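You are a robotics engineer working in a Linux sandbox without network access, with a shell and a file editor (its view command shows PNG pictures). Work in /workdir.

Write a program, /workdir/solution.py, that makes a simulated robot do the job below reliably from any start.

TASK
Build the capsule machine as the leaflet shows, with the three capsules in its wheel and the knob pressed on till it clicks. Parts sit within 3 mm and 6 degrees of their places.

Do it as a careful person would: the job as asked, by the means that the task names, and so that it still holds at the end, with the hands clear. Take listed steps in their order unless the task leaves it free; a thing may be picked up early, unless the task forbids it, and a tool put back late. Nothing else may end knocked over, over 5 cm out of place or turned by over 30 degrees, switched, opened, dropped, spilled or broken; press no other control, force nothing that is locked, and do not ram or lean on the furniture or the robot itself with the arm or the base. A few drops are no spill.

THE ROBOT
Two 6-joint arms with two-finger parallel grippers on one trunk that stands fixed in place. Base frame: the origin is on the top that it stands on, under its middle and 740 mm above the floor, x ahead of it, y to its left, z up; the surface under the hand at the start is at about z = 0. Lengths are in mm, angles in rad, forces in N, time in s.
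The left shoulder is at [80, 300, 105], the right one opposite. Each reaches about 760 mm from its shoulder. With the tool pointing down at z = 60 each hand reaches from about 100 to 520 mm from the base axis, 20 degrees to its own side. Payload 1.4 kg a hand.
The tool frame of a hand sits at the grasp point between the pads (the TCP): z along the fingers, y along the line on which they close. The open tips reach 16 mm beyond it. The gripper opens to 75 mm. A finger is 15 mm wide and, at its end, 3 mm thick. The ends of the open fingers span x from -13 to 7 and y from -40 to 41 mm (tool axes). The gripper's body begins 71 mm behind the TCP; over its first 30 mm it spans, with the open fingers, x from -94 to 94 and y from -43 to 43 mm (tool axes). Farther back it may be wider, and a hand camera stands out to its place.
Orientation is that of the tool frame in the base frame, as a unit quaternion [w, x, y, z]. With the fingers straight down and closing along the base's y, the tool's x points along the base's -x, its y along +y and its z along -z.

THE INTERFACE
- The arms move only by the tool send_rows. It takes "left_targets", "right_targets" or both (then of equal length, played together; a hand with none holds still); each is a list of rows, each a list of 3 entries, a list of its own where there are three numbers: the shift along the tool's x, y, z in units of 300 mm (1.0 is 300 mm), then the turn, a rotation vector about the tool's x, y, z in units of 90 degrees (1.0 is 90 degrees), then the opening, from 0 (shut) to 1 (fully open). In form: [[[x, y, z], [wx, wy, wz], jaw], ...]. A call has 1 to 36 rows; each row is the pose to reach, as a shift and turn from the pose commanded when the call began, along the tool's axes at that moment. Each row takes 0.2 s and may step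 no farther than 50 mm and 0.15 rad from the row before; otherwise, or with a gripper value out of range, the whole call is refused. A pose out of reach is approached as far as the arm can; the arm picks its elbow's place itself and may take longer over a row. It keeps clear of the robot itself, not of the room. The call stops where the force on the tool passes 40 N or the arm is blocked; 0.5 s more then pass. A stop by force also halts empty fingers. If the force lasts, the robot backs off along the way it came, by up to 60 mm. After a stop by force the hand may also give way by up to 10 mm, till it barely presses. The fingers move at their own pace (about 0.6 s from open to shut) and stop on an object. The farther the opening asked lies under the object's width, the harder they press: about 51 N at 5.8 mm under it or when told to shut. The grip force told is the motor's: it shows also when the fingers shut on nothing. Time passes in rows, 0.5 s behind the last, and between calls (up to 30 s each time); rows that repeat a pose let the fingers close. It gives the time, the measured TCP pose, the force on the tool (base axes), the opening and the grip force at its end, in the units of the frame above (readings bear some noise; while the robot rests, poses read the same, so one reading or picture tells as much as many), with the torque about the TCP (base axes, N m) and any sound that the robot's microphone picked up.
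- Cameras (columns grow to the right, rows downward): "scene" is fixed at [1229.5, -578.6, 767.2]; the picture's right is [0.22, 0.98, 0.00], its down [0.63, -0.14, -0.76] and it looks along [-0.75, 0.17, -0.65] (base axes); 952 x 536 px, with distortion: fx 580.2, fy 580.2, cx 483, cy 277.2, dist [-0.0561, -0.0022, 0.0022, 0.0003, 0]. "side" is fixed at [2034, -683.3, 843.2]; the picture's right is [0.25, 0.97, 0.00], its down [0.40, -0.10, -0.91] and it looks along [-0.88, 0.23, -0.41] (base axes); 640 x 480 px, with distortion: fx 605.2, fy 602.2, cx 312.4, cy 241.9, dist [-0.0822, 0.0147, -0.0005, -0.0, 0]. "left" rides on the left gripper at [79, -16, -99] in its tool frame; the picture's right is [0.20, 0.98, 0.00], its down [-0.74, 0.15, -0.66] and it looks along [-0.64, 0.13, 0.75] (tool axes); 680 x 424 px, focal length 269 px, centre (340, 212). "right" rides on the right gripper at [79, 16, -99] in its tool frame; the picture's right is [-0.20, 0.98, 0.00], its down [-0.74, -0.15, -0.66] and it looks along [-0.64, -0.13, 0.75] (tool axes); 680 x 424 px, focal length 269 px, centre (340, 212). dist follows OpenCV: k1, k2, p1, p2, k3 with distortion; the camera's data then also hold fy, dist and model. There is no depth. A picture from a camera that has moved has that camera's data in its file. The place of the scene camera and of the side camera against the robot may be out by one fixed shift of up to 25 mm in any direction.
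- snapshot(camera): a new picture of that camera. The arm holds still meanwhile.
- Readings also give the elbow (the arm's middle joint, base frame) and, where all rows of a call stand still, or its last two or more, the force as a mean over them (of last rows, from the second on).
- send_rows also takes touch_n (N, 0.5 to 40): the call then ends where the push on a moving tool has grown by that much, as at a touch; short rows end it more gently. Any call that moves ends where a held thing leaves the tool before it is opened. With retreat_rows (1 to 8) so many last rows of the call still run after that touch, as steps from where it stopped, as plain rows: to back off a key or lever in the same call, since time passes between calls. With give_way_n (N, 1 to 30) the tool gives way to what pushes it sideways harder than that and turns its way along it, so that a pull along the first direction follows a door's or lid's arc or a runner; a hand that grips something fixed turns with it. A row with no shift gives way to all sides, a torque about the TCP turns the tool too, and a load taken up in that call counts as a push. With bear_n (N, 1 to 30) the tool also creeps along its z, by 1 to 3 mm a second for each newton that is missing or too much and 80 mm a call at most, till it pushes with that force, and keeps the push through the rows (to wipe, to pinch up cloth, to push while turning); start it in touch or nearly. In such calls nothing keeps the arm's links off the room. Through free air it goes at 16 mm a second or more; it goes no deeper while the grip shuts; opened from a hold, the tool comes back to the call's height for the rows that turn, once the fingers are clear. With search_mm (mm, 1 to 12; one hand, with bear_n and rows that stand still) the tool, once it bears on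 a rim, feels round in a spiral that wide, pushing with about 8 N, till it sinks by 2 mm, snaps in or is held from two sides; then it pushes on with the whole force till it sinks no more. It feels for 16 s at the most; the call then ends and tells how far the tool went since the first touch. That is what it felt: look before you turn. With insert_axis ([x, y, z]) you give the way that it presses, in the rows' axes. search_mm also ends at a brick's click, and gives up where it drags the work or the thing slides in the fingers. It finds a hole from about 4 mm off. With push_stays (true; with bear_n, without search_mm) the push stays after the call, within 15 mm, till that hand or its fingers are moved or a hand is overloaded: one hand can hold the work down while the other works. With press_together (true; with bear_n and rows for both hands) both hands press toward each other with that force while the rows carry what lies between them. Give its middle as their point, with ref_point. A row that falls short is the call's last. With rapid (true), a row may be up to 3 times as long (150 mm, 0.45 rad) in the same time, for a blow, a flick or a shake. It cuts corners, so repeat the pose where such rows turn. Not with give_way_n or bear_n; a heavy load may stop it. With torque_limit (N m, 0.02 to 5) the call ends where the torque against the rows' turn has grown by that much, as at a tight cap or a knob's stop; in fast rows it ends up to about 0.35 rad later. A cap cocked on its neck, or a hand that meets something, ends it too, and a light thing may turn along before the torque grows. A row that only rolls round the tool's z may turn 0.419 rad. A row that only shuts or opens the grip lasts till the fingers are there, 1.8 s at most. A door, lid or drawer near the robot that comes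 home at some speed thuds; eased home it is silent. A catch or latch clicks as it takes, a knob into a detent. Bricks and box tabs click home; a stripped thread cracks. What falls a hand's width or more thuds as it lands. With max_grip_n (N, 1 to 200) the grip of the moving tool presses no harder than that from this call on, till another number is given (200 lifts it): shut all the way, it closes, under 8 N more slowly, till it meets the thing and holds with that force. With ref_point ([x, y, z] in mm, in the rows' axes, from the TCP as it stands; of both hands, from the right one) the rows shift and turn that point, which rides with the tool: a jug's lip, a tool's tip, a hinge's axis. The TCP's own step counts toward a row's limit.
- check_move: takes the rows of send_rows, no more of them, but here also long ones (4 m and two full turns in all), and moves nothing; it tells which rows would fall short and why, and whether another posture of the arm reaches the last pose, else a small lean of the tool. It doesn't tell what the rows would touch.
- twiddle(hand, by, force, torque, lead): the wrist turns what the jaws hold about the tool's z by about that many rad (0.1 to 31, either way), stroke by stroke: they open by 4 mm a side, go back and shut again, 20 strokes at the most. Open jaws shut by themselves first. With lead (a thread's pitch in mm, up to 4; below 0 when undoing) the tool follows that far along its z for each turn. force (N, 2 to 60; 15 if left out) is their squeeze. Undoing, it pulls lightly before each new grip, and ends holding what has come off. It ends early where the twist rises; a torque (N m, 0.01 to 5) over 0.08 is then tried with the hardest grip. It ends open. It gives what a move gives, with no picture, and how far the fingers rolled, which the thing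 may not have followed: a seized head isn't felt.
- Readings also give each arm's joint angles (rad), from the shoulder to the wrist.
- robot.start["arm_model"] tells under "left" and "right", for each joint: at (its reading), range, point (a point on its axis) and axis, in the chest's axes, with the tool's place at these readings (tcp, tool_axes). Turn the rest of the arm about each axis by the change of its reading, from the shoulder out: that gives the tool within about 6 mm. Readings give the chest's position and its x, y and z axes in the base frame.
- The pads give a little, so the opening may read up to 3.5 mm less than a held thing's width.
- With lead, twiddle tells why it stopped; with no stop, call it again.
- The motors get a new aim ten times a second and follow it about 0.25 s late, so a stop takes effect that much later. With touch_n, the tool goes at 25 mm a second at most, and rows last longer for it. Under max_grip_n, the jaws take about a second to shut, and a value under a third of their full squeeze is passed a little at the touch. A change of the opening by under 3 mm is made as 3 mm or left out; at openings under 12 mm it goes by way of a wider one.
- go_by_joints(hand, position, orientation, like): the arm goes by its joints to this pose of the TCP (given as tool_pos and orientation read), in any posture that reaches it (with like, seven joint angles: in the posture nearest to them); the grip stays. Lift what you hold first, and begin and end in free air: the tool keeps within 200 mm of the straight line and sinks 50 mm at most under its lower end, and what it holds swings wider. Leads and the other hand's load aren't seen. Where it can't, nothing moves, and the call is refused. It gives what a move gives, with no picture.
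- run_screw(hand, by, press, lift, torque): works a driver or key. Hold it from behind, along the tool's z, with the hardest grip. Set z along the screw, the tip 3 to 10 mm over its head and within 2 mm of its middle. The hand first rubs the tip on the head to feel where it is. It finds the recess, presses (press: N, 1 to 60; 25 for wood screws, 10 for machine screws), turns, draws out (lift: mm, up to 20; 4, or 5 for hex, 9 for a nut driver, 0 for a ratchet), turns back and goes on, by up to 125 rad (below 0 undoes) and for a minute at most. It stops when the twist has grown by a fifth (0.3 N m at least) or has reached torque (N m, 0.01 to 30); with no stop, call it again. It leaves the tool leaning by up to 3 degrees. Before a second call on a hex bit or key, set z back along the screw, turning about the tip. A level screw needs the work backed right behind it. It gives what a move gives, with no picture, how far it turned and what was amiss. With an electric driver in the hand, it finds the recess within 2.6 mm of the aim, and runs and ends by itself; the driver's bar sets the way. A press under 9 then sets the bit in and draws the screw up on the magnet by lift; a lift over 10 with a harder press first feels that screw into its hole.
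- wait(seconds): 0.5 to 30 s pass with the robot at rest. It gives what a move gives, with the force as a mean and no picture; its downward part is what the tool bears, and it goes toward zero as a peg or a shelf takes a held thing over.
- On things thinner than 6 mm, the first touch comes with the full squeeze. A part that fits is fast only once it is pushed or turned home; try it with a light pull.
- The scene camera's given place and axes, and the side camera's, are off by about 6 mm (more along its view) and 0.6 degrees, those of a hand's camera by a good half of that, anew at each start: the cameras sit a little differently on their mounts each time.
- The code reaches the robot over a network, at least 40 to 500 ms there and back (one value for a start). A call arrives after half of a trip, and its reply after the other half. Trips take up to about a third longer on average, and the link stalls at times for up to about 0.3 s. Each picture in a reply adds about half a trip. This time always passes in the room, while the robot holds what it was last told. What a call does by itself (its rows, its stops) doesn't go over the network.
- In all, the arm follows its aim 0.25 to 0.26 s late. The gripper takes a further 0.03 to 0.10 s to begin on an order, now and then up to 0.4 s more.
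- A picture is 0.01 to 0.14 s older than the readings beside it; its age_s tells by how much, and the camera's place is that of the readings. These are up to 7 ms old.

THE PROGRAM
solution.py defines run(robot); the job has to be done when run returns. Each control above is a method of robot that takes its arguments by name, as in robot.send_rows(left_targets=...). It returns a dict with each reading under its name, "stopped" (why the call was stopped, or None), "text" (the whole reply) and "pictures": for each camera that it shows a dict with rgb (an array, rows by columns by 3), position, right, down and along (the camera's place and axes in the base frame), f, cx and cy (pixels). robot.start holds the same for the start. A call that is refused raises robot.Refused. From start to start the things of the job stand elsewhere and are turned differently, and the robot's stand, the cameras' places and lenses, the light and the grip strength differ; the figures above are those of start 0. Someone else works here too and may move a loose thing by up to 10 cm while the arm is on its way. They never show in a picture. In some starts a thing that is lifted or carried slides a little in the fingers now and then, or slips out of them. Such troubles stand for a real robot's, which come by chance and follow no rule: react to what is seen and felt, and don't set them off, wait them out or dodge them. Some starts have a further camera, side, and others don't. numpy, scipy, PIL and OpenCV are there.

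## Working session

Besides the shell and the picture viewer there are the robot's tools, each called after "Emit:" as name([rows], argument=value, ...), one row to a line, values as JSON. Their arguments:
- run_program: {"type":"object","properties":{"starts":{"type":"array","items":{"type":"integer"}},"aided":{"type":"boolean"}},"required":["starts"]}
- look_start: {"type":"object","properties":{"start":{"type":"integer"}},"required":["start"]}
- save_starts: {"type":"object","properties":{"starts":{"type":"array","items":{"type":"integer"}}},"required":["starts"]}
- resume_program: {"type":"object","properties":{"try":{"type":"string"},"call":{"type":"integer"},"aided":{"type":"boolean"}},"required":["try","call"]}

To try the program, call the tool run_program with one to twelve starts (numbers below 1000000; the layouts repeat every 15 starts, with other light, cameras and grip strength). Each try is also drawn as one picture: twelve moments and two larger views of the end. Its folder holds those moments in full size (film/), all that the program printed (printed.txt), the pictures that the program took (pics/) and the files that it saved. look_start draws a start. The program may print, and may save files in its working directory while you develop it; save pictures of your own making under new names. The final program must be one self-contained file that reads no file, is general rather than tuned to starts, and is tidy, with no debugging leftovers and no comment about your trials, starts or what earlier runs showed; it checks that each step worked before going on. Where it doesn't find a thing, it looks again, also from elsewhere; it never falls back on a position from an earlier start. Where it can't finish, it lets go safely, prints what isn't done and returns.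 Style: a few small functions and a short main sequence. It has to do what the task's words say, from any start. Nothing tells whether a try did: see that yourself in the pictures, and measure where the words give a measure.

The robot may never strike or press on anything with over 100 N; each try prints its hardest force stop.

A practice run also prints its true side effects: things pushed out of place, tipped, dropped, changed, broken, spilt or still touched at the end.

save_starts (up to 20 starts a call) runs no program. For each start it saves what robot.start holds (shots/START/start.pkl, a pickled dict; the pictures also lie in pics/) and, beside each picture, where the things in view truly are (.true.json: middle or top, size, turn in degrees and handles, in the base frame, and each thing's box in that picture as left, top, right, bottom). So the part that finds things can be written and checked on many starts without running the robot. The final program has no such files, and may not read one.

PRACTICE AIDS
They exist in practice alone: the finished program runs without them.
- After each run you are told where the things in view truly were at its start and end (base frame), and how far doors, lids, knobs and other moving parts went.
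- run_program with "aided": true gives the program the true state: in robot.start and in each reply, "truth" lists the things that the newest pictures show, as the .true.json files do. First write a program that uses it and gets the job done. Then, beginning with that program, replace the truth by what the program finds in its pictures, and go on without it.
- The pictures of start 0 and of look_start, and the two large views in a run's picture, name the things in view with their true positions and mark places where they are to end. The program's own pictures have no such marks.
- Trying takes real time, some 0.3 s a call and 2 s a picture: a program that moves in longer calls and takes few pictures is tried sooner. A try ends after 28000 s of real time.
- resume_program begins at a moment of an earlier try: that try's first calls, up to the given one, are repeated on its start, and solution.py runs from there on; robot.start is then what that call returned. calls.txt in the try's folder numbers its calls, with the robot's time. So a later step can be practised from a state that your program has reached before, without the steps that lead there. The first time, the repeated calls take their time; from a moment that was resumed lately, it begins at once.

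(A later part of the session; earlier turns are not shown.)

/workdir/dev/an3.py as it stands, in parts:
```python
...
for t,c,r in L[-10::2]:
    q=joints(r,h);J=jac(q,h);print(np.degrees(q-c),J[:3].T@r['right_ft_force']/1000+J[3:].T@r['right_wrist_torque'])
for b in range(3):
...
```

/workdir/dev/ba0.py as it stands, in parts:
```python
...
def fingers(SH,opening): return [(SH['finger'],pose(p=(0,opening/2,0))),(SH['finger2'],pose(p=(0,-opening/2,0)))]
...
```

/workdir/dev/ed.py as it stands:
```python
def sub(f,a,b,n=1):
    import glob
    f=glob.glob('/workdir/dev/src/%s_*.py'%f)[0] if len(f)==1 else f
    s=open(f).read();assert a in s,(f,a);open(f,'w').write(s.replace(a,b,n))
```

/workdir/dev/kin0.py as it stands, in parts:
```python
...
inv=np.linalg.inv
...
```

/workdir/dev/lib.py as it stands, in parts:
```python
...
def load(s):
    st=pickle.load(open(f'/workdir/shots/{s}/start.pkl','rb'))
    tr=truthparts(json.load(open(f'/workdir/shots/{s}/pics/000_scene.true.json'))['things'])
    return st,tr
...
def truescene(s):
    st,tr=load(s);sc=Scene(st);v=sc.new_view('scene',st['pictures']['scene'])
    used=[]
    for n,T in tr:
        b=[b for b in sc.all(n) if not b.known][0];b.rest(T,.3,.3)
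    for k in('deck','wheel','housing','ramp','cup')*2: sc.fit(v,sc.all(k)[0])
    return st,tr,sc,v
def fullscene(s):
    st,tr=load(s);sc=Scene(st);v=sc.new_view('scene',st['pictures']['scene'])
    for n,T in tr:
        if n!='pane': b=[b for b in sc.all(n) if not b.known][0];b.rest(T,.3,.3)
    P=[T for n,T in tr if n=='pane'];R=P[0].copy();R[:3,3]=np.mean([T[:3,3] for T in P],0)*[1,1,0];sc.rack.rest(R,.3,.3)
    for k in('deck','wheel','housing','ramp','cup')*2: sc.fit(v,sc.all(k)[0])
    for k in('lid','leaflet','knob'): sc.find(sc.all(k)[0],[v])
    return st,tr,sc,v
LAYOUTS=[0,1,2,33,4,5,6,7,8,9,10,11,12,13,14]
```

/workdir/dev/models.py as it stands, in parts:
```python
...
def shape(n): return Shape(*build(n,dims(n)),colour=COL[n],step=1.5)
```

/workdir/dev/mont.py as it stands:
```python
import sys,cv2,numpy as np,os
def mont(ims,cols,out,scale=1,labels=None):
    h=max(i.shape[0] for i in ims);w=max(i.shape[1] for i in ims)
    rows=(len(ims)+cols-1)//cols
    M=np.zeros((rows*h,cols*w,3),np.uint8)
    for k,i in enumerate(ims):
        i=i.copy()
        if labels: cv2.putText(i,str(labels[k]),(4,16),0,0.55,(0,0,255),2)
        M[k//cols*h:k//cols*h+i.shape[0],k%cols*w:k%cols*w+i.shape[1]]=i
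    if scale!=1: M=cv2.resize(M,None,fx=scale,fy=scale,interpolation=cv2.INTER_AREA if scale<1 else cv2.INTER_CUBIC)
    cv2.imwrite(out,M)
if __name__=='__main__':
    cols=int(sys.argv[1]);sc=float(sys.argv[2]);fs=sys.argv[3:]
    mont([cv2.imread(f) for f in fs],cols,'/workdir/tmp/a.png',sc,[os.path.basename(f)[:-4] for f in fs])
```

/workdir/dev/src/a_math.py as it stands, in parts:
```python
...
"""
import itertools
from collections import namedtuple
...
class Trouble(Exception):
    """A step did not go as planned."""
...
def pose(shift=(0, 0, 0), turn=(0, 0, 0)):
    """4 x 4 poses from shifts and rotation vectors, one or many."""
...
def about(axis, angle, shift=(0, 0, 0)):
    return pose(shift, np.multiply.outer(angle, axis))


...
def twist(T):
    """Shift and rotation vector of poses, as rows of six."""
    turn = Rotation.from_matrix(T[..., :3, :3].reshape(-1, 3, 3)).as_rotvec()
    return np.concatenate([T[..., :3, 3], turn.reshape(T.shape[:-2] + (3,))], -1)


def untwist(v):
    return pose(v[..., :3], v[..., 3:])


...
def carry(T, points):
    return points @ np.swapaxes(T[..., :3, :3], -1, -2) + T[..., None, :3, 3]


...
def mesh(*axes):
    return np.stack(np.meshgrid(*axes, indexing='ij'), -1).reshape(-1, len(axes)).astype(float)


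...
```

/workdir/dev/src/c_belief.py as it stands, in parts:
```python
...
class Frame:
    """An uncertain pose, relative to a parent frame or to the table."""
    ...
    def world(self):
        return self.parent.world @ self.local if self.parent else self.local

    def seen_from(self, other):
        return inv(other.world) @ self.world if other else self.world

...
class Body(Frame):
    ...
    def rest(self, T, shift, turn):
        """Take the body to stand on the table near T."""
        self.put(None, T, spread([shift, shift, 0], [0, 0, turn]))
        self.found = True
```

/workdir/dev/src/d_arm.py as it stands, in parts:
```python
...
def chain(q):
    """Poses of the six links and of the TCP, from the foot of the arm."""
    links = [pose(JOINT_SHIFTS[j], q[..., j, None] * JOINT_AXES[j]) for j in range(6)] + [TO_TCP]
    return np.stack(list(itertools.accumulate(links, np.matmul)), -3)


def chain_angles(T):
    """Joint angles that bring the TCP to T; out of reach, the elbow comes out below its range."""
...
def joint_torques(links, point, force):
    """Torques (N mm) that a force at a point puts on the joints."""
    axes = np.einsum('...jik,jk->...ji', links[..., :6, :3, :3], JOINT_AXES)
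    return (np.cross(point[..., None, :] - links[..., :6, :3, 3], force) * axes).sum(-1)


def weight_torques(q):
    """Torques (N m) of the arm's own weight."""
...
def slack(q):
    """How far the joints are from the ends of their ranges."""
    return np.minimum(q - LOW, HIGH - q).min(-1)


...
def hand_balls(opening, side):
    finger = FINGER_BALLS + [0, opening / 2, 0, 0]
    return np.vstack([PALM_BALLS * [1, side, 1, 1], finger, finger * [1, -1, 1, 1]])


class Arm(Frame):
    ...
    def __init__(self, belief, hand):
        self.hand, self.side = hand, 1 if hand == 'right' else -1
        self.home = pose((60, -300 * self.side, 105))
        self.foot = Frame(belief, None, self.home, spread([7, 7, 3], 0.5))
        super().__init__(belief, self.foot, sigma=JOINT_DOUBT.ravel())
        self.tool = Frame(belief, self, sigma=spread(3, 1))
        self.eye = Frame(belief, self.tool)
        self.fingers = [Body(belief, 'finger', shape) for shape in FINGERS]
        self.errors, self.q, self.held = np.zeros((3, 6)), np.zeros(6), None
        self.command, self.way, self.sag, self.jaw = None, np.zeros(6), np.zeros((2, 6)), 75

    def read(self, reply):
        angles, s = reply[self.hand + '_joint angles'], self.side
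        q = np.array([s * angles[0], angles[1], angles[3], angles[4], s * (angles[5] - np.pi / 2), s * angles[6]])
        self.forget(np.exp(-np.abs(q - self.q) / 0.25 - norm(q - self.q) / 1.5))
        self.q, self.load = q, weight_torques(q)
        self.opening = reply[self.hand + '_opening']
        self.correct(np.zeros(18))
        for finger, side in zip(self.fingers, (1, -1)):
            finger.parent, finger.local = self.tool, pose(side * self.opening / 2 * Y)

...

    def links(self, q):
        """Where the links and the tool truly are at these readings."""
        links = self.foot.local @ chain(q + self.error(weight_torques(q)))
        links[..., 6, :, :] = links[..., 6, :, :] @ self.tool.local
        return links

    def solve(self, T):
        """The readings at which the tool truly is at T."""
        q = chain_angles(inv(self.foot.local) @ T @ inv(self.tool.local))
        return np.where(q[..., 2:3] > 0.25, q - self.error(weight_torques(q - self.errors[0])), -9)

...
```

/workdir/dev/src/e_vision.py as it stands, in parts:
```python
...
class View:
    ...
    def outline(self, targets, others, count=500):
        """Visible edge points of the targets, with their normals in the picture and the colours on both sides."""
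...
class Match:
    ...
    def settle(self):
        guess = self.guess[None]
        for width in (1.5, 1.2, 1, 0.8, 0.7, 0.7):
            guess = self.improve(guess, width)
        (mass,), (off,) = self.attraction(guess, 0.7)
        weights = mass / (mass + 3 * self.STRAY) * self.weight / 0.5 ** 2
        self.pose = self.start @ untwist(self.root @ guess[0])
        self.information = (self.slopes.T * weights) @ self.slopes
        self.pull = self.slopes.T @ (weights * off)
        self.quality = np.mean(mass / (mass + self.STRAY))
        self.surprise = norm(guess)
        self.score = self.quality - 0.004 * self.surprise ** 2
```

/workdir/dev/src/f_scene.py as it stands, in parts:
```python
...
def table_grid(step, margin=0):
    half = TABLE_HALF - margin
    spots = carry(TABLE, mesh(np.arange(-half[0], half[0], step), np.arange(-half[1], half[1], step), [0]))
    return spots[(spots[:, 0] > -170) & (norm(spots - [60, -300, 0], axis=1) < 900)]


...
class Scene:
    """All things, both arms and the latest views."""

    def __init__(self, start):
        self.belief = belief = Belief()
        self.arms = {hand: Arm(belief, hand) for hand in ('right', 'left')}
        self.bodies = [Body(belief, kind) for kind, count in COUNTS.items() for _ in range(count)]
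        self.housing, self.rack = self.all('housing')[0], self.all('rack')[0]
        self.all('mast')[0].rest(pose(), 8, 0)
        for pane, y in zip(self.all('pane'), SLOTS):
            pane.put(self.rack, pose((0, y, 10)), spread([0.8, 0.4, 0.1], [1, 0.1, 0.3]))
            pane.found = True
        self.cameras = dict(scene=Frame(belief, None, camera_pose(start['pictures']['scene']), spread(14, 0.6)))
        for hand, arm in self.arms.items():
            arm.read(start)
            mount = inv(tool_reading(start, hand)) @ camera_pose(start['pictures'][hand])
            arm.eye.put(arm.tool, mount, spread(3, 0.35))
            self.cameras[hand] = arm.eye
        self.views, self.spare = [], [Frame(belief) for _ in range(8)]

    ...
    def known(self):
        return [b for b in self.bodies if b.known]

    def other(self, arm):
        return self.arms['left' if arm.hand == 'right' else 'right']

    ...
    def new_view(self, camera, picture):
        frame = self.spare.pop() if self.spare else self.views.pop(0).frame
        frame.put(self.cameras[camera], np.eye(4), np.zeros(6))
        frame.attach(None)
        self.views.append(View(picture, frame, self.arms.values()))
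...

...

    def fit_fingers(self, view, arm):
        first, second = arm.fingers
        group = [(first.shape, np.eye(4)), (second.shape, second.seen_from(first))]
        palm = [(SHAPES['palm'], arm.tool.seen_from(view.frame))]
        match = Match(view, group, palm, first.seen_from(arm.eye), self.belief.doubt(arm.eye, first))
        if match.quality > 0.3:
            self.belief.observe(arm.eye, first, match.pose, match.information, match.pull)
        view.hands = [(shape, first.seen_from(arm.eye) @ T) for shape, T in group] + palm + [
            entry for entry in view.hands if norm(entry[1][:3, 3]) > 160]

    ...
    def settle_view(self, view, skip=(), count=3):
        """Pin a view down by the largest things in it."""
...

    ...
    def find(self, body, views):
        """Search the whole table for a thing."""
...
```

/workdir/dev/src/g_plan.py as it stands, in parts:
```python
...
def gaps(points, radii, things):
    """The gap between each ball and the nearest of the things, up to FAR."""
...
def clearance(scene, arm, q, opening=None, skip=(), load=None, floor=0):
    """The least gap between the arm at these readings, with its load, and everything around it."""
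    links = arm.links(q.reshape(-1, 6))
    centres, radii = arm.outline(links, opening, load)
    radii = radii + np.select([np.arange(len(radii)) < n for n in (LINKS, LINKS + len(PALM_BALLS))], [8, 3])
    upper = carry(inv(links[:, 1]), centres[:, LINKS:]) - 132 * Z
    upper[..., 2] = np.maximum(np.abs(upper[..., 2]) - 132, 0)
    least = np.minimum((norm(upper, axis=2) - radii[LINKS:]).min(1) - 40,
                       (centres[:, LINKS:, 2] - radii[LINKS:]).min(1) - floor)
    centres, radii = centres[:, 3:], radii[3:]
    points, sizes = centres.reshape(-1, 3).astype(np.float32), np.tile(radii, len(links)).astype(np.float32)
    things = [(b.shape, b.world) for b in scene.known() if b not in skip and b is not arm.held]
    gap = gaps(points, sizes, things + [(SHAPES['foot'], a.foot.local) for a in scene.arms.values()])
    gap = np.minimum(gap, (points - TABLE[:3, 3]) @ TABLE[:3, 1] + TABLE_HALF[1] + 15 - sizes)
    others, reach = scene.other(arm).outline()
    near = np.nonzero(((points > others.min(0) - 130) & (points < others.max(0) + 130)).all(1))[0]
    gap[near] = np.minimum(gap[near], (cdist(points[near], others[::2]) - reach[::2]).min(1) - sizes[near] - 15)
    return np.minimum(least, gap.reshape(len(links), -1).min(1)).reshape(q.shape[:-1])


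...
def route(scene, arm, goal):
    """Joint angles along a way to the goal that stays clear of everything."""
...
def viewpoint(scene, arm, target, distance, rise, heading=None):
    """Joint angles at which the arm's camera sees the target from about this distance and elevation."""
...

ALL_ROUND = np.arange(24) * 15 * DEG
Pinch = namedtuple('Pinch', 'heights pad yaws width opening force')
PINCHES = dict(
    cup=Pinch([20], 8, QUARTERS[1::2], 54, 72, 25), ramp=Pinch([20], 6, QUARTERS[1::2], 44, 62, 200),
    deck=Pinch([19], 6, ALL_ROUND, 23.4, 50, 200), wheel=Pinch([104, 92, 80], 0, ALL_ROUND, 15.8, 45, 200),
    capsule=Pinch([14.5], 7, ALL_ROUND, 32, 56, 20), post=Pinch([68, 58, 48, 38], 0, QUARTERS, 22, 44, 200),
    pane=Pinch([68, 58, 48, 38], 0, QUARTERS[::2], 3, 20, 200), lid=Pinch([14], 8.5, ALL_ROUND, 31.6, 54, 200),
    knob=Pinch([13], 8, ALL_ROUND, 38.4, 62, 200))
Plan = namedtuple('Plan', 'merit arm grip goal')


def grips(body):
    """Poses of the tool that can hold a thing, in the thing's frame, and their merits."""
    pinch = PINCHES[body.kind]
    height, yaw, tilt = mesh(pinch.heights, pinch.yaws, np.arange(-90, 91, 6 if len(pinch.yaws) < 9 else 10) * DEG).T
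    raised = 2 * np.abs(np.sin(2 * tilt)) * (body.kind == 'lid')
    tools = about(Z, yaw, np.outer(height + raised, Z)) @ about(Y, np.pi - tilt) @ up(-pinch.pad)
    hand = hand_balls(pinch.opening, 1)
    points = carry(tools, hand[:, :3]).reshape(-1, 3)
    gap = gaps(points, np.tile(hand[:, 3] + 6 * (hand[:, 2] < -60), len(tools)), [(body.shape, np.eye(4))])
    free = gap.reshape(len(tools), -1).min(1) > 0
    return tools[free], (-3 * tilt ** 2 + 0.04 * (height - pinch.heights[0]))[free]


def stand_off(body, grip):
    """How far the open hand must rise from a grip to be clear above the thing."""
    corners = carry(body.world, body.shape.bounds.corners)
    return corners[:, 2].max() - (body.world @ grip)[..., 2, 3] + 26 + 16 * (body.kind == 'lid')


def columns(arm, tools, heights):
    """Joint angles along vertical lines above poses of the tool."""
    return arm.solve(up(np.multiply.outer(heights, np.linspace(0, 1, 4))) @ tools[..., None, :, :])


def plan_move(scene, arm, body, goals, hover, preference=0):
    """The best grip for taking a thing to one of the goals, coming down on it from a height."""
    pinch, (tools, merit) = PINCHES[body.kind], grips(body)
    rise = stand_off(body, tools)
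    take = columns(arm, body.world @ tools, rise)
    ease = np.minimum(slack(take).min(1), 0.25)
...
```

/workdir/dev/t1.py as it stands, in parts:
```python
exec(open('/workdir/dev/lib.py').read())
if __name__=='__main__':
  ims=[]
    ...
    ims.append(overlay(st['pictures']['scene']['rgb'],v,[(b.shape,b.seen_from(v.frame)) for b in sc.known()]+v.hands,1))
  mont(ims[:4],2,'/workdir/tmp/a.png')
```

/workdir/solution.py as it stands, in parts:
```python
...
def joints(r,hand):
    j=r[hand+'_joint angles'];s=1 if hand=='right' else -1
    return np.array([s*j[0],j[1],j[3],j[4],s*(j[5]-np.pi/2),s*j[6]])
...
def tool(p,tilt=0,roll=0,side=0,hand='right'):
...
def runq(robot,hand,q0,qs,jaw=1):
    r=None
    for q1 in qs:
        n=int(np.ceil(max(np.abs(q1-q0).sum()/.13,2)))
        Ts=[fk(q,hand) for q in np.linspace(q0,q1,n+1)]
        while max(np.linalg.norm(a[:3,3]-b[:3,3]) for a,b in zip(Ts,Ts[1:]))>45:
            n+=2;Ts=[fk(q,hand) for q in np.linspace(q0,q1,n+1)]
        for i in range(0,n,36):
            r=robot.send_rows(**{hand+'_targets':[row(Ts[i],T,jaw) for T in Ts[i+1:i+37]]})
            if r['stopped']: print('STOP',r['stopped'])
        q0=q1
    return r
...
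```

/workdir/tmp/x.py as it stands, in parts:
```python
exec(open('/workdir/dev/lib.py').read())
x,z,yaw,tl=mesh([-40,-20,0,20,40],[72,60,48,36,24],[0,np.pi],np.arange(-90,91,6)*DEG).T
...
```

```bash
cd /workdir; df -h . | tail -1; python - <<'E'
exec(open('/workdir/dev/ed.py').read())
s=open('dev/src/g_plan.py').read()
s=s[:s.index('ALL_ROUND =')]+'''ALL_ROUND = np.arange(24) * 15 * DEG
Pinch = namedtuple('Pinch', 'xs zs pad yaws width opening force')
PINCHES = dict(
    cup=Pinch([0], [21], 8, QUARTERS[1::2], 54, 73, 25),
    ramp=Pinch([0], [20], 6, QUARTERS[1::2], 44, 64, 200),
    deck=Pinch([0], [19], 6, ALL_ROUND, 23.4, 50, 200),
    wheel=Pinch([0], [104, 90], 0, ALL_ROUND, 15.8, 45, 200),
    capsule=Pinch([0], [14.5], 9, ALL_ROUND, 32, 56, 20),
    post=Pinch([0], [66, 54, 42], 0, QUARTERS, 22, 44, 200),
    pane=Pinch([0, -20, 20, -40, 40], [66, 54, 42, 30], 0, QUARTERS[::2], 3, 22, 200),
    lid=Pinch([0], [14], 8.5, ALL_ROUND, 31.6, 54, 200),
    knob=Pinch([0], [13], 8, ALL_ROUND, 38.4, 62, 200))
Seat = namedtuple('Seat', 'kind frame place entry drops', defaults=[(0,)])
Plan = namedtuple('Plan', 'merit arm body grip seat goal')


def symmetries(kind):
    return about(Z, np.arange(0, 360, PERIOD.get(kind, 360) or 15) * DEG)


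@functools.cache
def grips(kind):
    """Poses of the tool that can hold a thing, in the thing's frame, and their merits."""
    pinch = PINCHES[kind]
    x, z, yaw, tilt = mesh(pinch.xs, pinch.zs, pinch.yaws, np.arange(-88, 89, 8) * DEG).T
    raised = 2 * np.abs(np.sin(2 * tilt)) * (kind == 'lid')
    tools = about(Z, yaw, np.c_[x, 0 * x, z + raised]) @ about(Y, np.pi - tilt) @ up(-pinch.pad)
    hand = hand_balls(pinch.opening, 1)
    points = carry(tools, hand[:, :3]).reshape(-1, 3)
    gap = gaps(points, np.tile(hand[:, 3] + 6 * (hand[:, 2] < -60), len(tools)), [(SHAPES[kind], np.eye(4))])
    free = gap.reshape(len(tools), -1).min(1) > 0
    return tools[free], (-3 * tilt ** 2 - 0.04 * (pinch.zs[0] - z) - 0.08 * np.abs(x))[free]


def stand_off(shape, T, grip):
    """How far the open hand must rise from a grip to be clear above a thing that lies at T."""
    return carry(T, shape.bounds.corners)[:, 2].max() - (T @ grip)[..., 2, 3] + 28


def ease(scene, arm, body, tools, rise, opening):
    """How freely the arm holds a thing at these poses of the tool and rises from them; -inf if it cannot."""
    flat = tools.reshape(-1, 4, 4)
    _, first, back = np.unique(flat.reshape(-1, 16).round(2) + 0.0, axis=0, return_index=True, return_inverse=True)
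    heights = np.outer(np.broadcast_to(rise, tools.shape[:-2]).ravel()[first], [0, 0.4, 1])
    q = arm.solve(up(heights) @ flat[first, None])
    room, gap = slack(q).min(1), np.zeros(len(q))
    if (room > 0.06).any():
        gap[room > 0.06] = clearance(scene, arm, q[room > 0.06], opening, [body, scene.other(arm)], floor=-10).min(1)
    merit = 40 * np.minimum(room, 0.25) + 1.2 * np.minimum(gap, 14) - 2 * np.abs(q[:, 0, 4]) - 2 * (arm.side < 0)
    return np.where(gap > 2, merit, -np.inf)[back.ravel()].reshape(tools.shape[:-2])


def takes(scene, arm, body, T):
    """The merit of each grip for taking up a thing that lies at T."""
    tools, merit = grips(body.kind)
    return merit + ease(scene, arm, body, T @ tools, stand_off(body.shape, T, tools), PINCHES[body.kind].opening)


def puts(scene, arm, body, seat, tools):
    """For each grip: the merit of putting a thing on a seat, and the thing's pose there at which it is let go."""
    goals = seat.place @ up(np.array(seat.drops))[:, None] @ symmetries(body.kind)
    rise = np.maximum(seat.entry + 6 - np.array(seat.drops), 24)[:, None]
    merit = ease(scene, arm, body, seat.frame.world @ goals @ tools[:, None, None], rise, PINCHES[body.kind].width + 8)
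    merit = (merit - 0.25 * np.array(seat.drops)[:, None]).reshape(len(tools), -1)
    return merit.max(1), goals.reshape(-1, 4, 4)[merit.argmax(1)]


def best_plan(arm, body, seat, tools, take, put):
    k = (take + put[0]).argmax()
    return Plan(take[k] + put[0][k], arm, body, tools[k], seat, put[1][k])


def free_spots(scene, body):
    """Seats on which a thing can be put down for a while."""
    if body.kind == 'pane':
        slots = [pose((0, y, 10)) for y in SLOTS]
        return [Seat('pane', scene.rack, T, 9) for T in slots if all(
            norm((scene.rack.world @ T - p.world)[:3, 3]) > 20 for p in scene.all('pane'))]
    spots = table_grid(25, 30 + body.shape.bounds.half[0])
    things = [(b.shape, b.world) for b in scene.known() if b is not body]
    room = gaps(spots + 5 * Z, np.full(len(spots), body.shape.radius), things)
    cost = np.abs(norm(spots - [60, -300, 0], axis=1) - 400) + 0.15 * norm(spots - body.world[:3, 3], axis=1)
    cost, seats = np.where(room > 0, cost - 4 * room, np.inf), []
    while len(seats) < 4 and np.isfinite(cost.min()):
        seats.append(spots[cost.argmin()])
        cost[norm(spots - seats[-1], axis=1) < 90] = np.inf
    yaws = [0] if len(PINCHES[body.kind].yaws) > 4 else np.arange(0, PERIOD.get(body.kind, 360), 30) * DEG
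    return [Seat(body.kind, scene.table, about(Z, yaw, spot), 10) for spot in seats for yaw in yaws]


def plan_move(scene, bodies, seats):
    """The next move toward filling the seats: to the hardest of them, or to a spot for a new grip."""
    arms, tools = list(scene.arms.values()), grips(seats[0].kind)[0]
    onward = [(arm, seat, puts(scene, arm, bodies[0], seat, tools)) for arm in arms for seat in seats]
    holders = [arm for arm in arms if arm.held]
    if holders:
        starts = [(arm, arm.held, inv(arm.held.local)[None], np.full(1, 30)) for arm in holders]
        plans = [best_plan(arm, body, seat, grip, take, puts(scene, arm, body, seat, grip))
                 for arm, body, grip, take in starts for seat in seats]
    else:
        starts = [(arm, body, tools, takes(scene, arm, body, body.world)) for arm in arms for body in bodies]
        plans = [best_plan(arm, body, seat, tools, take, put)
                 for arm, body, _, take in starts for same, seat, put in onward if same is arm]
    each = [max((p for p in plans if p.seat is seat), key=lambda p: p.merit) for seat in seats]
    direct = min(each, key=lambda p: (p.merit < 24, abs(p.merit - 24)))
    if direct.merit >= 24:
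        return direct
    plans = [direct]
    arm, body, grip, take = max(starts, key=lambda start: start[3].max())
    for spot in free_spots(scene, body):
        first = best_plan(arm, body, spot, grip, take, puts(scene, arm, body, spot, grip))
        if first.merit > 0:
            again = {a: takes(scene, a, body, spot.frame.world @ spot.place) for a in arms}
            second = max((again[a] + put[0]).max() for a, _, put in onward)
            plans.append(first._replace(merit=min(first.merit, second - 10) + 0.1 * first.merit - 4))
    best = max(plans, key=lambda p: p.merit)
    if not np.isfinite(best.merit):
        raise Trouble(f'no grip brings the {body.kind} to its place')
    return best
'''
open('dev/src/g_plan.py','w').write(s)
sub('g',"""    others, reach = scene.other(arm).outline()
    near = np.nonzero(((points > others.min(0) - 130) & (points < others.max(0) + 130)).all(1))[0]
    gap[near] = np.minimum(gap[near], (cdist(points[near], others[::2]) - reach[::2]).min(1) - sizes[near] - 15)
""","""    if scene.other(arm) not in skip:
        others, reach = scene.other(arm).outline()
        near = np.nonzero(((points > others.min(0) - 130) & (points < others.max(0) + 130)).all(1))[0]
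        gap[near] = np.minimum(gap[near], (cdist(points[near], others[::2]) - reach[::2]).min(1) - sizes[near] - 15)
""")
sub('a','import itertools','import functools\nimport itertools')
sub('f',"        self.all('mast')[0].rest(pose(), 8, 0)\n","        self.table = Frame(belief)\n        self.all('mast')[0].rest(pose(), 8, 0)\n")
E
cat > dev/src/h_design.py <<'E'


# ---------------------------------------------------------------- the machine

def leaflet_steps(housing):
    """The seats of the parts, step by step."""
    def seat(kind, x, y, z, entry, yaw=0, drops=(0,)):
        return Seat(kind, housing, about(Z, yaw * DEG, (x, y, z)), entry, drops)

    sides = [(0, -PEG, 0), (PEG, 0, 90), (0, PEG, 0), (-PEG, 0, 90)]
    return [[seat('cup', 0, -107, TRAY_TOP, 7)],
            [seat('ramp', 0, -45, FLOOR_TOP, 9)],
            [seat('deck', 0, 0, WALL_TOP, PEG_TOP - WALL_TOP)],
            [seat('wheel', 0, 0, DECK_TOP, 22)],
            [seat('capsule', x, y, DECK_TOP, 22, drops=(16, 20)) for x, y in ((0, 34), (-34, 0), (34, 0))],
            [seat('post', a * PEG, b * PEG, DECK_TOP, PEG_TOP - DECK_TOP) for a, b in CORNERS],
            [seat('pane', x, y, DECK_TOP, 84, yaw, (0, 14, 28)) for x, y, yaw in sides],
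            [seat('lid', 0, 0, POST_TOP, 34)],
            [seat('knob', 0, 0, POST_TOP + 17, 17)]]
E
cat > dev/t2.py <<'E'
exec(open('/workdir/dev/lib.py').read())
def tilt(G): return np.degrees(np.arccos(-G[2,2]))*np.sign(-G[2,0])
for s in sys.argv[1:] or LAYOUTS:
    st,tr,sc,v=fullscene(s);out=[];t0=time.time();done=[]
    for step in leaflet_steps(sc.housing):
        seats=list(step)
        for it in range(8):
            B=[b for b in sc.all(step[0].kind) if b not in done and b.known]
            if not seats or not B: break
            try: p=plan_move(sc,B,seats)
            except Trouble:
                out.append('%s:NONE*%d'%(seats[0].kind,len(seats)))
                for b,seat in zip(B,seats): b.put(sc.housing,seat.place,np.zeros(6));done.append(b)
                break
            final=p.seat.frame is sc.housing;d=(p.goal-p.seat.place)[2,3]
            p.body.put(p.seat.frame,p.seat.place,np.zeros(6))
            if final: seats=[x for x in seats if x is not p.seat];done.append(p.body)
            out.append('%s%s%s %.0f(%.0f%s)'%('' if final else '>',p.body.kind[:2],p.arm.hand[0].upper(),p.merit,tilt(p.grip),' d%.0f'%d if d else ''))
    print(s,'%.0fs'%(time.time()-t0),' '.join(out))
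E
python dev/t2.py
```

```text
/dev/vda        252G  2.6G   79G   4% /
0 8s cuR 42(8) raR 34(24) deR 53(8) whR 49(64) capsule:NONE*3 poR 52(24) poR 52(24) poR 52(24) poR 52(16) paR 37(32 d14) paR 44(32) paR 44(32) paR 45(24) liR 49(40) knR 47(24)
1 9s cuR 42(24) >raR 41(16) raR 49(0) deR 51(-8) whR 50(56) capsule:NONE*3 poR 52(32) poR 52(24) poR 51(24) poR 51(16) paR 43(40) paR 47(40) paR 47(32) paR 46(24) liR 49(40) knR 47(24)
2 11s >cuR 37(8) cuR 45(0) >raR 30(0) raR 39(24) deR 53(16) whR 45(80) capsule:NONE*3 poR 52(24) poR 52(24) poR 52(24) poR 46(16) paR 39(32) paR 44(32) paR 43(32) paR 43(24) liR 49(40)
33 9s cuR 44(8) raR 27(24) deR 53(16) whR 48(64) caR 32(40 d20) caR 36(40 d20) capsule:NONE*1 poR 53(24) poR 52(24) poR 52(24) poR 52(24) paL 34(64 d28) paR 40(24) paR 40(32) paR 42(24) liR 49(40) knR 47(24)
4 12s >cuL 35(48) cuR 44(0) >raR 30(8) raR 40(24) deR 53(16) whR 50(56) caR 30(-32 d20) caR 35(48 d20) capsule:NONE*1 poR 52(32) poR 52(24) poR 52(24) poR 49(16) paR 45(40) paR 47(40) paR 49(32) paR 46(32) liR 48(40) knR 47(24)
5 12s cuR 44(8) >raR 30(8) raR 39(24) deR 53(16) whR 48(72) caR 32(40 d20) caR 35(48 d20) capsule:NONE*1 poR 50(24) poR 52(24) poR 51(16) poR 49(40) paL 33(64 d28) paR 41(24) paR 40(32) >paL 39(32) paR 48(24) liR 49(40) knR 47(24)
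6 11s cuR 40(8) >raR 31(0) raR 40(24) deR 53(16) whR 49(64) caR 32(-24 d20) caR 36(32 d20) capsule:NONE*1 poR 51(32) poR 52(24) poR 49(24) poR 46(16) paR 40(32) paR 43(40) paR 44(32) paR 41(24) liR 49(40) knR 47(24)
7 11s >cuR 37(16) cuR 45(0) >raR 30(16) raR 39(24) deR 53(8) whR 51(48) capsule:NONE*3 poR 52(32) poR 51(32) poR 52(16) poR 47(16) paR 42(40) paR 41(32) paR 44(32) paR 40(24) liR 49(40) knR 47(24)
8 12s >cuR 36(8) cuR 45(0) raR 39(24) deR 53(8) whR 51(40) caR 36(-24 d20) caR 35(40 d20) capsule:NONE*1 poR 52(24) poR 52(24) poR 52(24) poR 43(16) paL 40(56 d14) paL 41(48) paR 33(24) >paL 41(16) paR 50(24) liR 49(40) knR 46(32)
9 11s >cuR 37(0) cuR 45(0) >raR 30(8) raR 39(24) deR 53(8) whR 50(64) caR 24(40 d20) capsule:NONE*2 poL 41(56) poR 52(24) poR 52(24) poR 43(40) paR 43(32) paR 43(32) paR 43(32) paR 41(24) liR 49(48) knR 46(32)
10 12s >cuR 37(8) cuR 45(0) >raL 30(8) raR 40(24) deR 53(8) whR 50(48) caR 32(-24 d20) capsule:NONE*2 poR 51(32) poR 51(24) poR 52(24) poR 47(-16) paR 41(32) paR 41(32) paR 46(32) paR 44(32) liR 49(40) knR 47(24)
11 9s cuR 32(24) raR 45(-8) deR 48(24) whR 49(64) caR 32(40 d20) caR 37(24 d20) capsule:NONE*1 poR 49(32) poR 52(32) poR 52(24) poL 46(48) paL 33(64 d28) paR 47(40) paR 48(40) paR 49(32) liR 48(40) knR 46(32)
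12 9s cuR 45(0) raR 39(24) deR 53(8) whR 51(40) caR 34(48 d20) capsule:NONE*2 poR 45(24) poR 51(24) poR 45(8) poR 43(-16) paR 41(24) paR 40(24) paR 42(24) paR 30(16 d14) liR 49(40) knR 46(32)
13 10s cuR 39(0) >raR 30(8) raR 39(24) deR 53(8) whR 51(40) caR 30(48 d20) capsule:NONE*2 poR 52(24) poR 52(24) poR 52(24) poL 47(48) paL 33(64 d28) paR 38(32) paR 43(32) paR 44(24) liR 49(40) knR 47(24)
14 10s cuR 44(8) raR 26(24) deR 53(8) whR 48(64) caR 25(-24 d20) caR 36(32 d20) capsule:NONE*1 poR 51(32) poR 51(32) poR 52(24) poR 50(16) paR 37(32 d14) paR 43(32) paR 41(32) paR 45(24) lid:NONE*1 knR 47(24)
```

```bash
cd /workdir; cat > dev/src/i_motion.py <<'E'


# ---------------------------------------------------------------- moving and looking

PARK = dict(right=np.array([-0.8, -0.3, 1.0, 1.2, 0, 0]), left=np.array([0.2, -0.3, 1.3, 1.2, 0, 0]))


def between(A, B):
    """Poses along the straight line from A to B."""
    step = twist(inv(A) @ B)
    count = 2 + int(norm(step[:3]) / 3 + norm(step[3:]) / 0.03)
    return A @ untwist(np.outer(np.linspace(0, 1, count), step))


def paced(commands, step):
    """Rows along a path of joint angles, at most `step` mm apart and slower at both ends."""
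    moves = norm(np.diff(chain(commands)[:, 6, :3, 3], axis=0), axis=1)
    effort = np.r_[0, np.cumsum(np.maximum(moves / step, np.abs(np.diff(commands, axis=0)).sum(1) / 0.13) + 1e-9)]
    count = int(effort[-1]) + 1
    speeds = np.r_[0.5, np.ones(count), 0.6, 0.3, 0.1] if count > 5 else np.ones(count)
    marks = np.cumsum(speeds) / speeds.sum() * effort[-1]
    return np.stack([np.interp(marks, effort, column) for column in commands.T], 1)


class Rig:
    """Drives the soft arms to where they truly should be, and takes the pictures."""

    def __init__(self, robot):
        self.robot, self.scene = robot, Scene(robot.start)

    def call(self, tool, **arguments):
        reply = getattr(self.robot, tool)(**arguments)
        for arm in self.scene.arms.values():
            arm.read(reply)
        return reply

    def anchor(self, arm):
        """Command the pose that the arm is in, so that rows have a known origin."""
        q, s = arm.q + arm.sag, arm.side
        T = arm.home @ chain(q)[6]
        self.call('go_by_joints', hand=arm.hand, position=T[:3, 3].tolist(),
                  orientation=np.roll(Rotation.from_matrix(T[:3, :3]).as_quat(), 1).tolist(),
                  like=[float(a) for a in (s * q[0], q[1], 0, q[2], q[3], s * q[4] + np.pi / 2, s * q[5])])
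        arm.command = q

    def play(self, arm, commands, step=30, **options):
        """Run through commanded joint angles; tell what was said on the way."""
        if arm.command is None:
            self.anchor(arm)
        commands, text = paced(np.vstack([arm.command, commands]), step), ''
        for part in np.array_split(commands, 1 + len(commands) // 25):
            moves = twist(inv(chain(arm.command)[6]) @ chain(part)[:, 6]) / np.repeat([300, np.pi / 2], 3)
            rows = [[move[:3].tolist(), move[3:].tolist(), arm.jaw / 75] for move in moves]
            arm.command = None
            reply = self.call('send_rows', **{arm.hand + '_targets': rows}, **options)
            if reply['stopped']:
                raise Trouble(f'the {arm.hand} arm was stopped: {reply["stopped"]}')
            arm.command, text = part[-1], text + reply['text']
        return text

    def follow(self, arm, path, step=30, learn=True, push=0):
        """Bring the joints along a path, making up for their sag and friction and for a downward push."""
        if slack(path).min() < -0.02:
            raise Trouble(f'out of reach for the {arm.hand} arm')
        at, commands = arm.q, []
        for q in path:
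            moves = np.abs(q - at) > 0.05 * DEG
            arm.way, at = np.where(moves, np.sign(q - at), arm.way), np.where(moves, q, at)
            commands.append(q + arm.sag + arm.way * arm.friction(q))
        links = chain(path)
        point = (links[:, 6] @ (arm.held.local if arm.held else np.eye(4)))[:, :3, 3]
        commands += joint_torques(links, point, -np.multiply.outer(push, Z)) / STIFFNESS
        text = self.play(arm, np.clip(commands, LOW - 0.03, HIGH), step)
        if learn:
            miss = np.clip(path[-1] - arm.q, -2 * DEG, 2 * DEG)
            arm.sag, arm.band = arm.sag + 0.6 * miss, np.maximum(arm.band + 0.1 * miss * arm.way, 0)
        return text

    def travel(self, arm, q):
        arm.claims = []
        if np.abs(q - arm.q).max() > 0.04:
            self.follow(arm, route(self.scene, arm, q), 36)

    def glide(self, arm, T, step=12, learn=True):
        self.follow(arm, arm.solve(between(arm.tool.world, T)), step, learn)

    def settle(self, arm, T, tolerance=0.6):
        for _ in range(4):
            off = twist(inv(arm.tool.world) @ T)
            if norm(off * [1, 1, 1, 50, 50, 50]) < tolerance:
                break
            self.glide(arm, T)

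    def rise(self, arm, height):
        """Go straight up, as far as the arm can."""
        path = arm.solve(between(arm.tool.world, up(height) @ arm.tool.world))
        path = path[np.cumprod(slack(path) > min(0.03, slack(arm.q) - 0.005)) > 0]
        if len(path) > 1:
            self.follow(arm, path, 10, learn=False)

    def jaws(self, arm, opening, **options):
        arm.jaw = opening
        if arm.command is None:
            self.anchor(arm)
        self.play(arm, arm.command[None], **options)

    def look(self, camera, skip=()):
        """A new view, pinned down by the things in it."""
        scene = self.scene
        view = scene.new_view(camera, self.robot.snapshot(camera=camera)['pictures'][camera])
        if camera in scene.arms and not scene.arms[camera].held:
            scene.fit_fingers(view, scene.arms[camera])
        scene.settle_view(view, skip)
        return view

    def look_at(self, arm, target, distance, rise, heading=None):
        self.travel(arm, viewpoint(self.scene, arm, target, distance, rise * DEG, heading))
        return self.look(arm.hand)

    def park(self, arm):
        self.travel(arm, PARK[arm.hand])
E
cat > dev/src/j_steps.py <<'E'


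# ---------------------------------------------------------------- the steps

def search(scene, views):
    """Look for everything that is missing; tell whether all is known."""
    for kind in COUNTS:
        for body in scene.all(kind):
            if not body.found and not scene.find(body, views):
                break
    return all(body.known for body in scene.bodies)


def survey(rig):
    """Find all things, with the fixed camera and from above the table."""
    scene, (right, left) = rig.scene, rig.scene.arms.values()
    view = scene.new_view('scene', rig.robot.start['pictures']['scene'])
    for kind in ('housing', 'deck', 'wheel', 'lid', 'leaflet'):
        scene.find(scene.all(kind)[0], [view])
    for arm, x, y in ((right, 0, 130), (right, 330, 100), (right, -270, 110), (left, -300, 150), (left, -100, 170)):
        if arm is left:
            rig.park(right)
        rig.look_at(arm, carry(TABLE, [x, y, 30])[0], 340, 55)
    rig.look('scene')
    search(scene, scene.views)
E
cat > dev/src/k_run.py <<'E'


def run(robot):
    rig = Rig(robot)
    survey(rig)
E
python - <<'E'
exec(open('/workdir/dev/ed.py').read())
sub('d',"""        self.command, self.way, self.sag, self.jaw = None, np.zeros(6), np.zeros((2, 6)), 75
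""","""        self.command, self.jaw, self.claims = None, 75, []
        self.way, self.sag, self.band = np.zeros(6), np.zeros(6), np.array([0.3, 0.15, 0.9, 0.9, 0.65, 0.65]) * DEG
""")
sub('d',"""    def links(self, q):""","""    def friction(self, q):
        \"\"\"How far each joint's command must lead to move it.\"\"\"
        return self.band + np.abs(weight_torques(q)) * [0, 0.135 * DEG, 0, 0, 0, 0]

    def links(self, q):""")
sub('g',"""    if scene.other(arm) not in skip:
        others, reach = scene.other(arm).outline()
""","""    other = scene.other(arm)
    for posture in [] if other in skip else [other.q, *other.claims]:
        others, reach = other.outline(other.links(posture))
""")
sub('g',"b is not arm.held]","b is not arm.held]")
E
cat > dev/harness.py <<'E'


# ======== dev harness
import pickle,time,os,sys,io,traceback,resource
np.set_printoptions(precision=2,suppress=True,linewidth=200)
_IDS={id(s):k for k,s in list(SHAPES.items())+list(enumerate(FINGERS))}
class _P(pickle.Pickler):
    def persistent_id(self,o):
        if isinstance(o,Shape): return ('shape',_IDS[id(o)])
        if isinstance(o,View): return ('view',0)
        if isinstance(o,type) and o.__name__ in ('Scene','Belief','Frame','Body','Arm','Seat','Plan'): return ('cls',o.__name__)
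class _U(pickle.Unpickler):
    def persistent_load(self,p):
        return (SHAPES[p[1]] if isinstance(p[1],str) else FINGERS[p[1]]) if p[0]=='shape' else globals()[p[1]] if p[0]=='cls' else None
def _dump(name,sc,**k):
    with open(name,'wb') as f: _P(f).dump(dict(scene=sc,frames=[v.frame for v in sc.views],rng=RANDOM.bit_generator.state,**k))
def _load(name):
    d=_U(open(name,'rb')).load();sc=d['scene'];sc.spare+=d['frames'];sc.views=[];RANDOM.bit_generator.state=d['rng'];return d
_S=dict(n=0,clock=0,calls=0,t0=time.process_time())
def log(*a): print('[%3d c%3d t%4.0f cpu%3.0f]'%(_S['n'],_S['calls'],_S['clock'],time.process_time()-_S['t0']),*a,flush=True)
def _name(sc,b): return b.kind+(str(sc.all(b.kind).index(b)) if COUNTS.get(b.kind,1)>1 else '')
def _v(t): return ' '.join('%.1f'%x for x in np.r_[t[:3],t[3:]/DEG])
def _wrap(owner,name):
    def deco(f):
        old=owner[name] if isinstance(owner,dict) else getattr(owner,name)
        def new(*a,**k): return f(old,*a,**k)
        if isinstance(owner,dict): owner[name]=new
        else: setattr(owner,name,new)
    return deco
def _install():
    @_wrap(Rig,'call')
    def _(old,rig,tool,**k):
        r=old(rig,tool,**k);_S['clock']=r['clock'];_S['calls']+=1;_S['reply']=r
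        extra=[l for l in r['text'].split('\n') if l.split(':')[0] not in r]
        if extra: log('   said',extra)
        return r
    @_wrap(Scene,'new_view')
    def _(old,sc,cam,pic):
        _S['n']+=1;_S['calls']+=_S['n']>1
        ok,png=cv2.imencode('.png',pic['rgb'])
        _dump('v%03d.pkl'%_S['n'],sc,camera=cam,picture={**pic,'rgb':png})
        log('view',cam);v=old(sc,cam,pic);v.n=_S['n'];return v
    @_wrap(Scene,'fit')
    def _(old,sc,view,body,*a,**k):
        before=body.seen_from(view.frame);r=old(sc,view,body,*a,**k);m=_S['m']
        log('   fit v%d'%view.n,_name(sc,body),r,'q%.2f n%d s%.1f |'%(m.quality,m.count,getattr(m,'surprise',0)),_v(twist(inv(before)@body.seen_from(view.frame))));return r
    @_wrap(Match,'__init__')
    def _(old,m,*a,**k): old(m,*a,**k);_S['m']=m
    @_wrap(Scene,'fit_fingers')
    def _(old,sc,view,arm):
        b=arm.fingers[0].seen_from(arm.eye);old(sc,view,arm);m=_S['m'];log('   fingers q%.2f n%d |'%(m.quality,m.count),_v(twist(inv(b)@arm.fingers[0].seen_from(arm.eye))))
    @_wrap(Scene,'find')
    def _(old,sc,body,views):
        r=old(sc,body,views);log('find',_name(sc,body),r,_v(twist(body.world)) if r else '');return r
    @_wrap(Rig,'follow')
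    def _(old,rig,arm,path,*a,**k):
        t=old(rig,arm,path,*a,**k);A,B=arm.links(path[-1])[6],arm.tool.world
        log('   move',arm.hand[0],'%.0f'%norm(arm.links(path[0])[6][:3,3]-A[:3,3]),'to',A[:3,3].round(),'miss',(B-A)[:3,3].round(1),((arm.q-path[-1])/DEG).round(1),'F',np.round(_S['reply'][arm.hand+'_ft_force']),'open',arm.opening);return t
    exec(open('/workdir/dev/hooks.py').read(),globals())
_run=run
def run(robot):
    _install()
    try: globals().get('dev_run',_run)(robot)
    except Exception: log(traceback.format_exc())
    log('END rss',resource.getrusage(resource.RUSAGE_SELF).ru_maxrss//1024)
E
cat > dev/hooks.py <<'E'
@_wrap(globals(),'survey')
def _(old,rig):
    old(rig);_dump('survey.pkl',rig.scene)
E
cat > dev/build.sh <<'E'
cd /workdir; cat dev/src/*.py > solution.py; [ "$1" = final ] || cat dev/harness.py >> solution.py; python -c "import ast;ast.parse(open('/workdir/solution.py').read())"; wc -l solution.py
E
cat >> dev/lib.py <<'E'
exec(open('/workdir/dev/harness.py').read())
def loadview(run,n,fingers=True):
    d=_load(glob.glob('/workdir/runs/%s/v%03d.pkl'%(run,n))[0]);p=d['picture'];p['rgb']=cv2.imdecode(p['rgb'],-1)
    return d['scene'],d['camera'],p
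E
cat > dev/fake.py <<'E'
exec(open('/workdir/dev/lib.py').read())
class Fake:
    def __init__(s,n):
        s.start,_=load(n);sc=Scene(s.start);s.q={h:a.q for h,a in sc.arms.items()};s.arms=sc.arms;s.t=0;s.o=dict(left=75,right=75)
    def rep(s):
        r=dict(stopped=None,text='',clock=s.t)
        for h,q in s.q.items():
            k=s.arms[h].side;r[h+'_joint angles']=[k*q[0],q[1],0,q[2],q[3],k*q[4]+np.pi/2,k*q[5]];r[h+'_opening']=s.o[h];r[h+'_ft_force']=[0,0,0]
        r['text']='clock: 1';return r
    def go_by_joints(s,**k): return s.rep()
    def send_rows(s,**k):
        for h in s.q:
            if h+'_targets' in k:
                T0=chain(s.q[h])[6];P=T0
                for a,b,j in k[h+'_targets']:
                    T=T0@pose(np.array(a)*300,np.array(b)*np.pi/2);d=twist(inv(P)@T);assert norm(d[:3])<50 and norm(d[3:])<.15;P=T;s.t+=.2
                s.q[h]=chain_angles(T);s.o[h]=j*75
        return s.rep()
    def snapshot(s,camera): return dict(pictures=s.start['pictures'])
if __name__=='__main__':
    os.chdir('/workdir/tmp');run(Fake(sys.argv[1]))
E
python dev/fake.py 0 | grep -v "fit\|fingers" | cut -c1-200
```

```text
[  1 c  0 t   0 cpu  0] view scene
[  1 c  0 t   0 cpu  1] find housing True 334.0 -290.4 0.0 0.0 0.0 127.8
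[  1 c  0 t   0 cpu  1] find deck True 459.6 -473.0 0.0 0.0 0.0 147.7
[  1 c  0 t   0 cpu  1] find wheel True 642.9 -585.8 0.0 0.0 0.0 21.7
[  1 c  0 t   0 cpu  1] find lid True 610.0 -320.2 0.0 0.0 0.0 44.3
[  1 c  0 t   0 cpu  2] find leaflet True 416.2 -642.5 0.0 0.0 0.0 136.6
[  1 c  3 t   6 cpu  2]    move r 350 to [ 294. -286.  225.] miss [-3.5 -2.  -6.7] [ 0.3  0.3  0.9  0.9  0.6 -0.6] F [0 0 0] open 75.0
[  2 c  4 t   6 cpu  2] view right
[  2 c  6 t  11 cpu  2]    move r 270 to [ 505. -452.  227.] miss [ 8.1 -5.7  4.8] [-0.5  0.9 -1.3 -1.4  0.2 -0.2] F [0 0 0] open 75.0
[  3 c  7 t  11 cpu  2] view right
[  3 c  9 t  18 cpu  3]    move r 409 to [ 217. -177.  192.] miss [-8.6 -2.7 -4.3] [ 0.3 -0.9  0.9  0.9 -1.1  1.1] F [0 0 0] open 75.0
[  4 c 10 t  18 cpu  3] view right
[  4 c 12 t  26 cpu  3]    move r 418 to [ 246. -492.  464.] miss [-2.3 -1.7  8.6] [-0.3 -0.1 -0.9 -0.9  0.6  0.3] F [0 0 0] open 75.0
[  4 c 15 t  33 cpu  3]    move l 359 to [128.  81. 212.] miss [-6.   4.1 -4.2] [-0.3 -0.4  0.9  0.9  0.6 -0.7] F [0 0 0] open 75.0
[  5 c 16 t  33 cpu  3] view left
[  5 c 17 t  37 cpu  3]    move l 206 to [228. -91. 199.] miss [ 8.1 -7.7  4.5] [ 0.4  1.1 -1.3 -1.4  0.2 -0.2] F [0 0 0] open 75.0
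[  6 c 18 t  37 cpu  3] view left
[  7 c 19 t  37 cpu  3] view scene
[  7 c 19 t  37 cpu  6] find ramp False 
[  7 c 19 t  37 cpu  7] find knob False 
[  7 c 19 t  37 cpu  9] find cup False 
[  7 c 19 t  37 cpu 10] find capsule0 False 
[  7 c 19 t  37 cpu 14] find rack False 
[  7 c 19 t  37 cpu 18] find post0 False 
[  7 c 19 t  37 cpu 18] END rss 197
```

```bash
cd /workdir; bash dev/build.sh
```

```text
1396 solution.py
```

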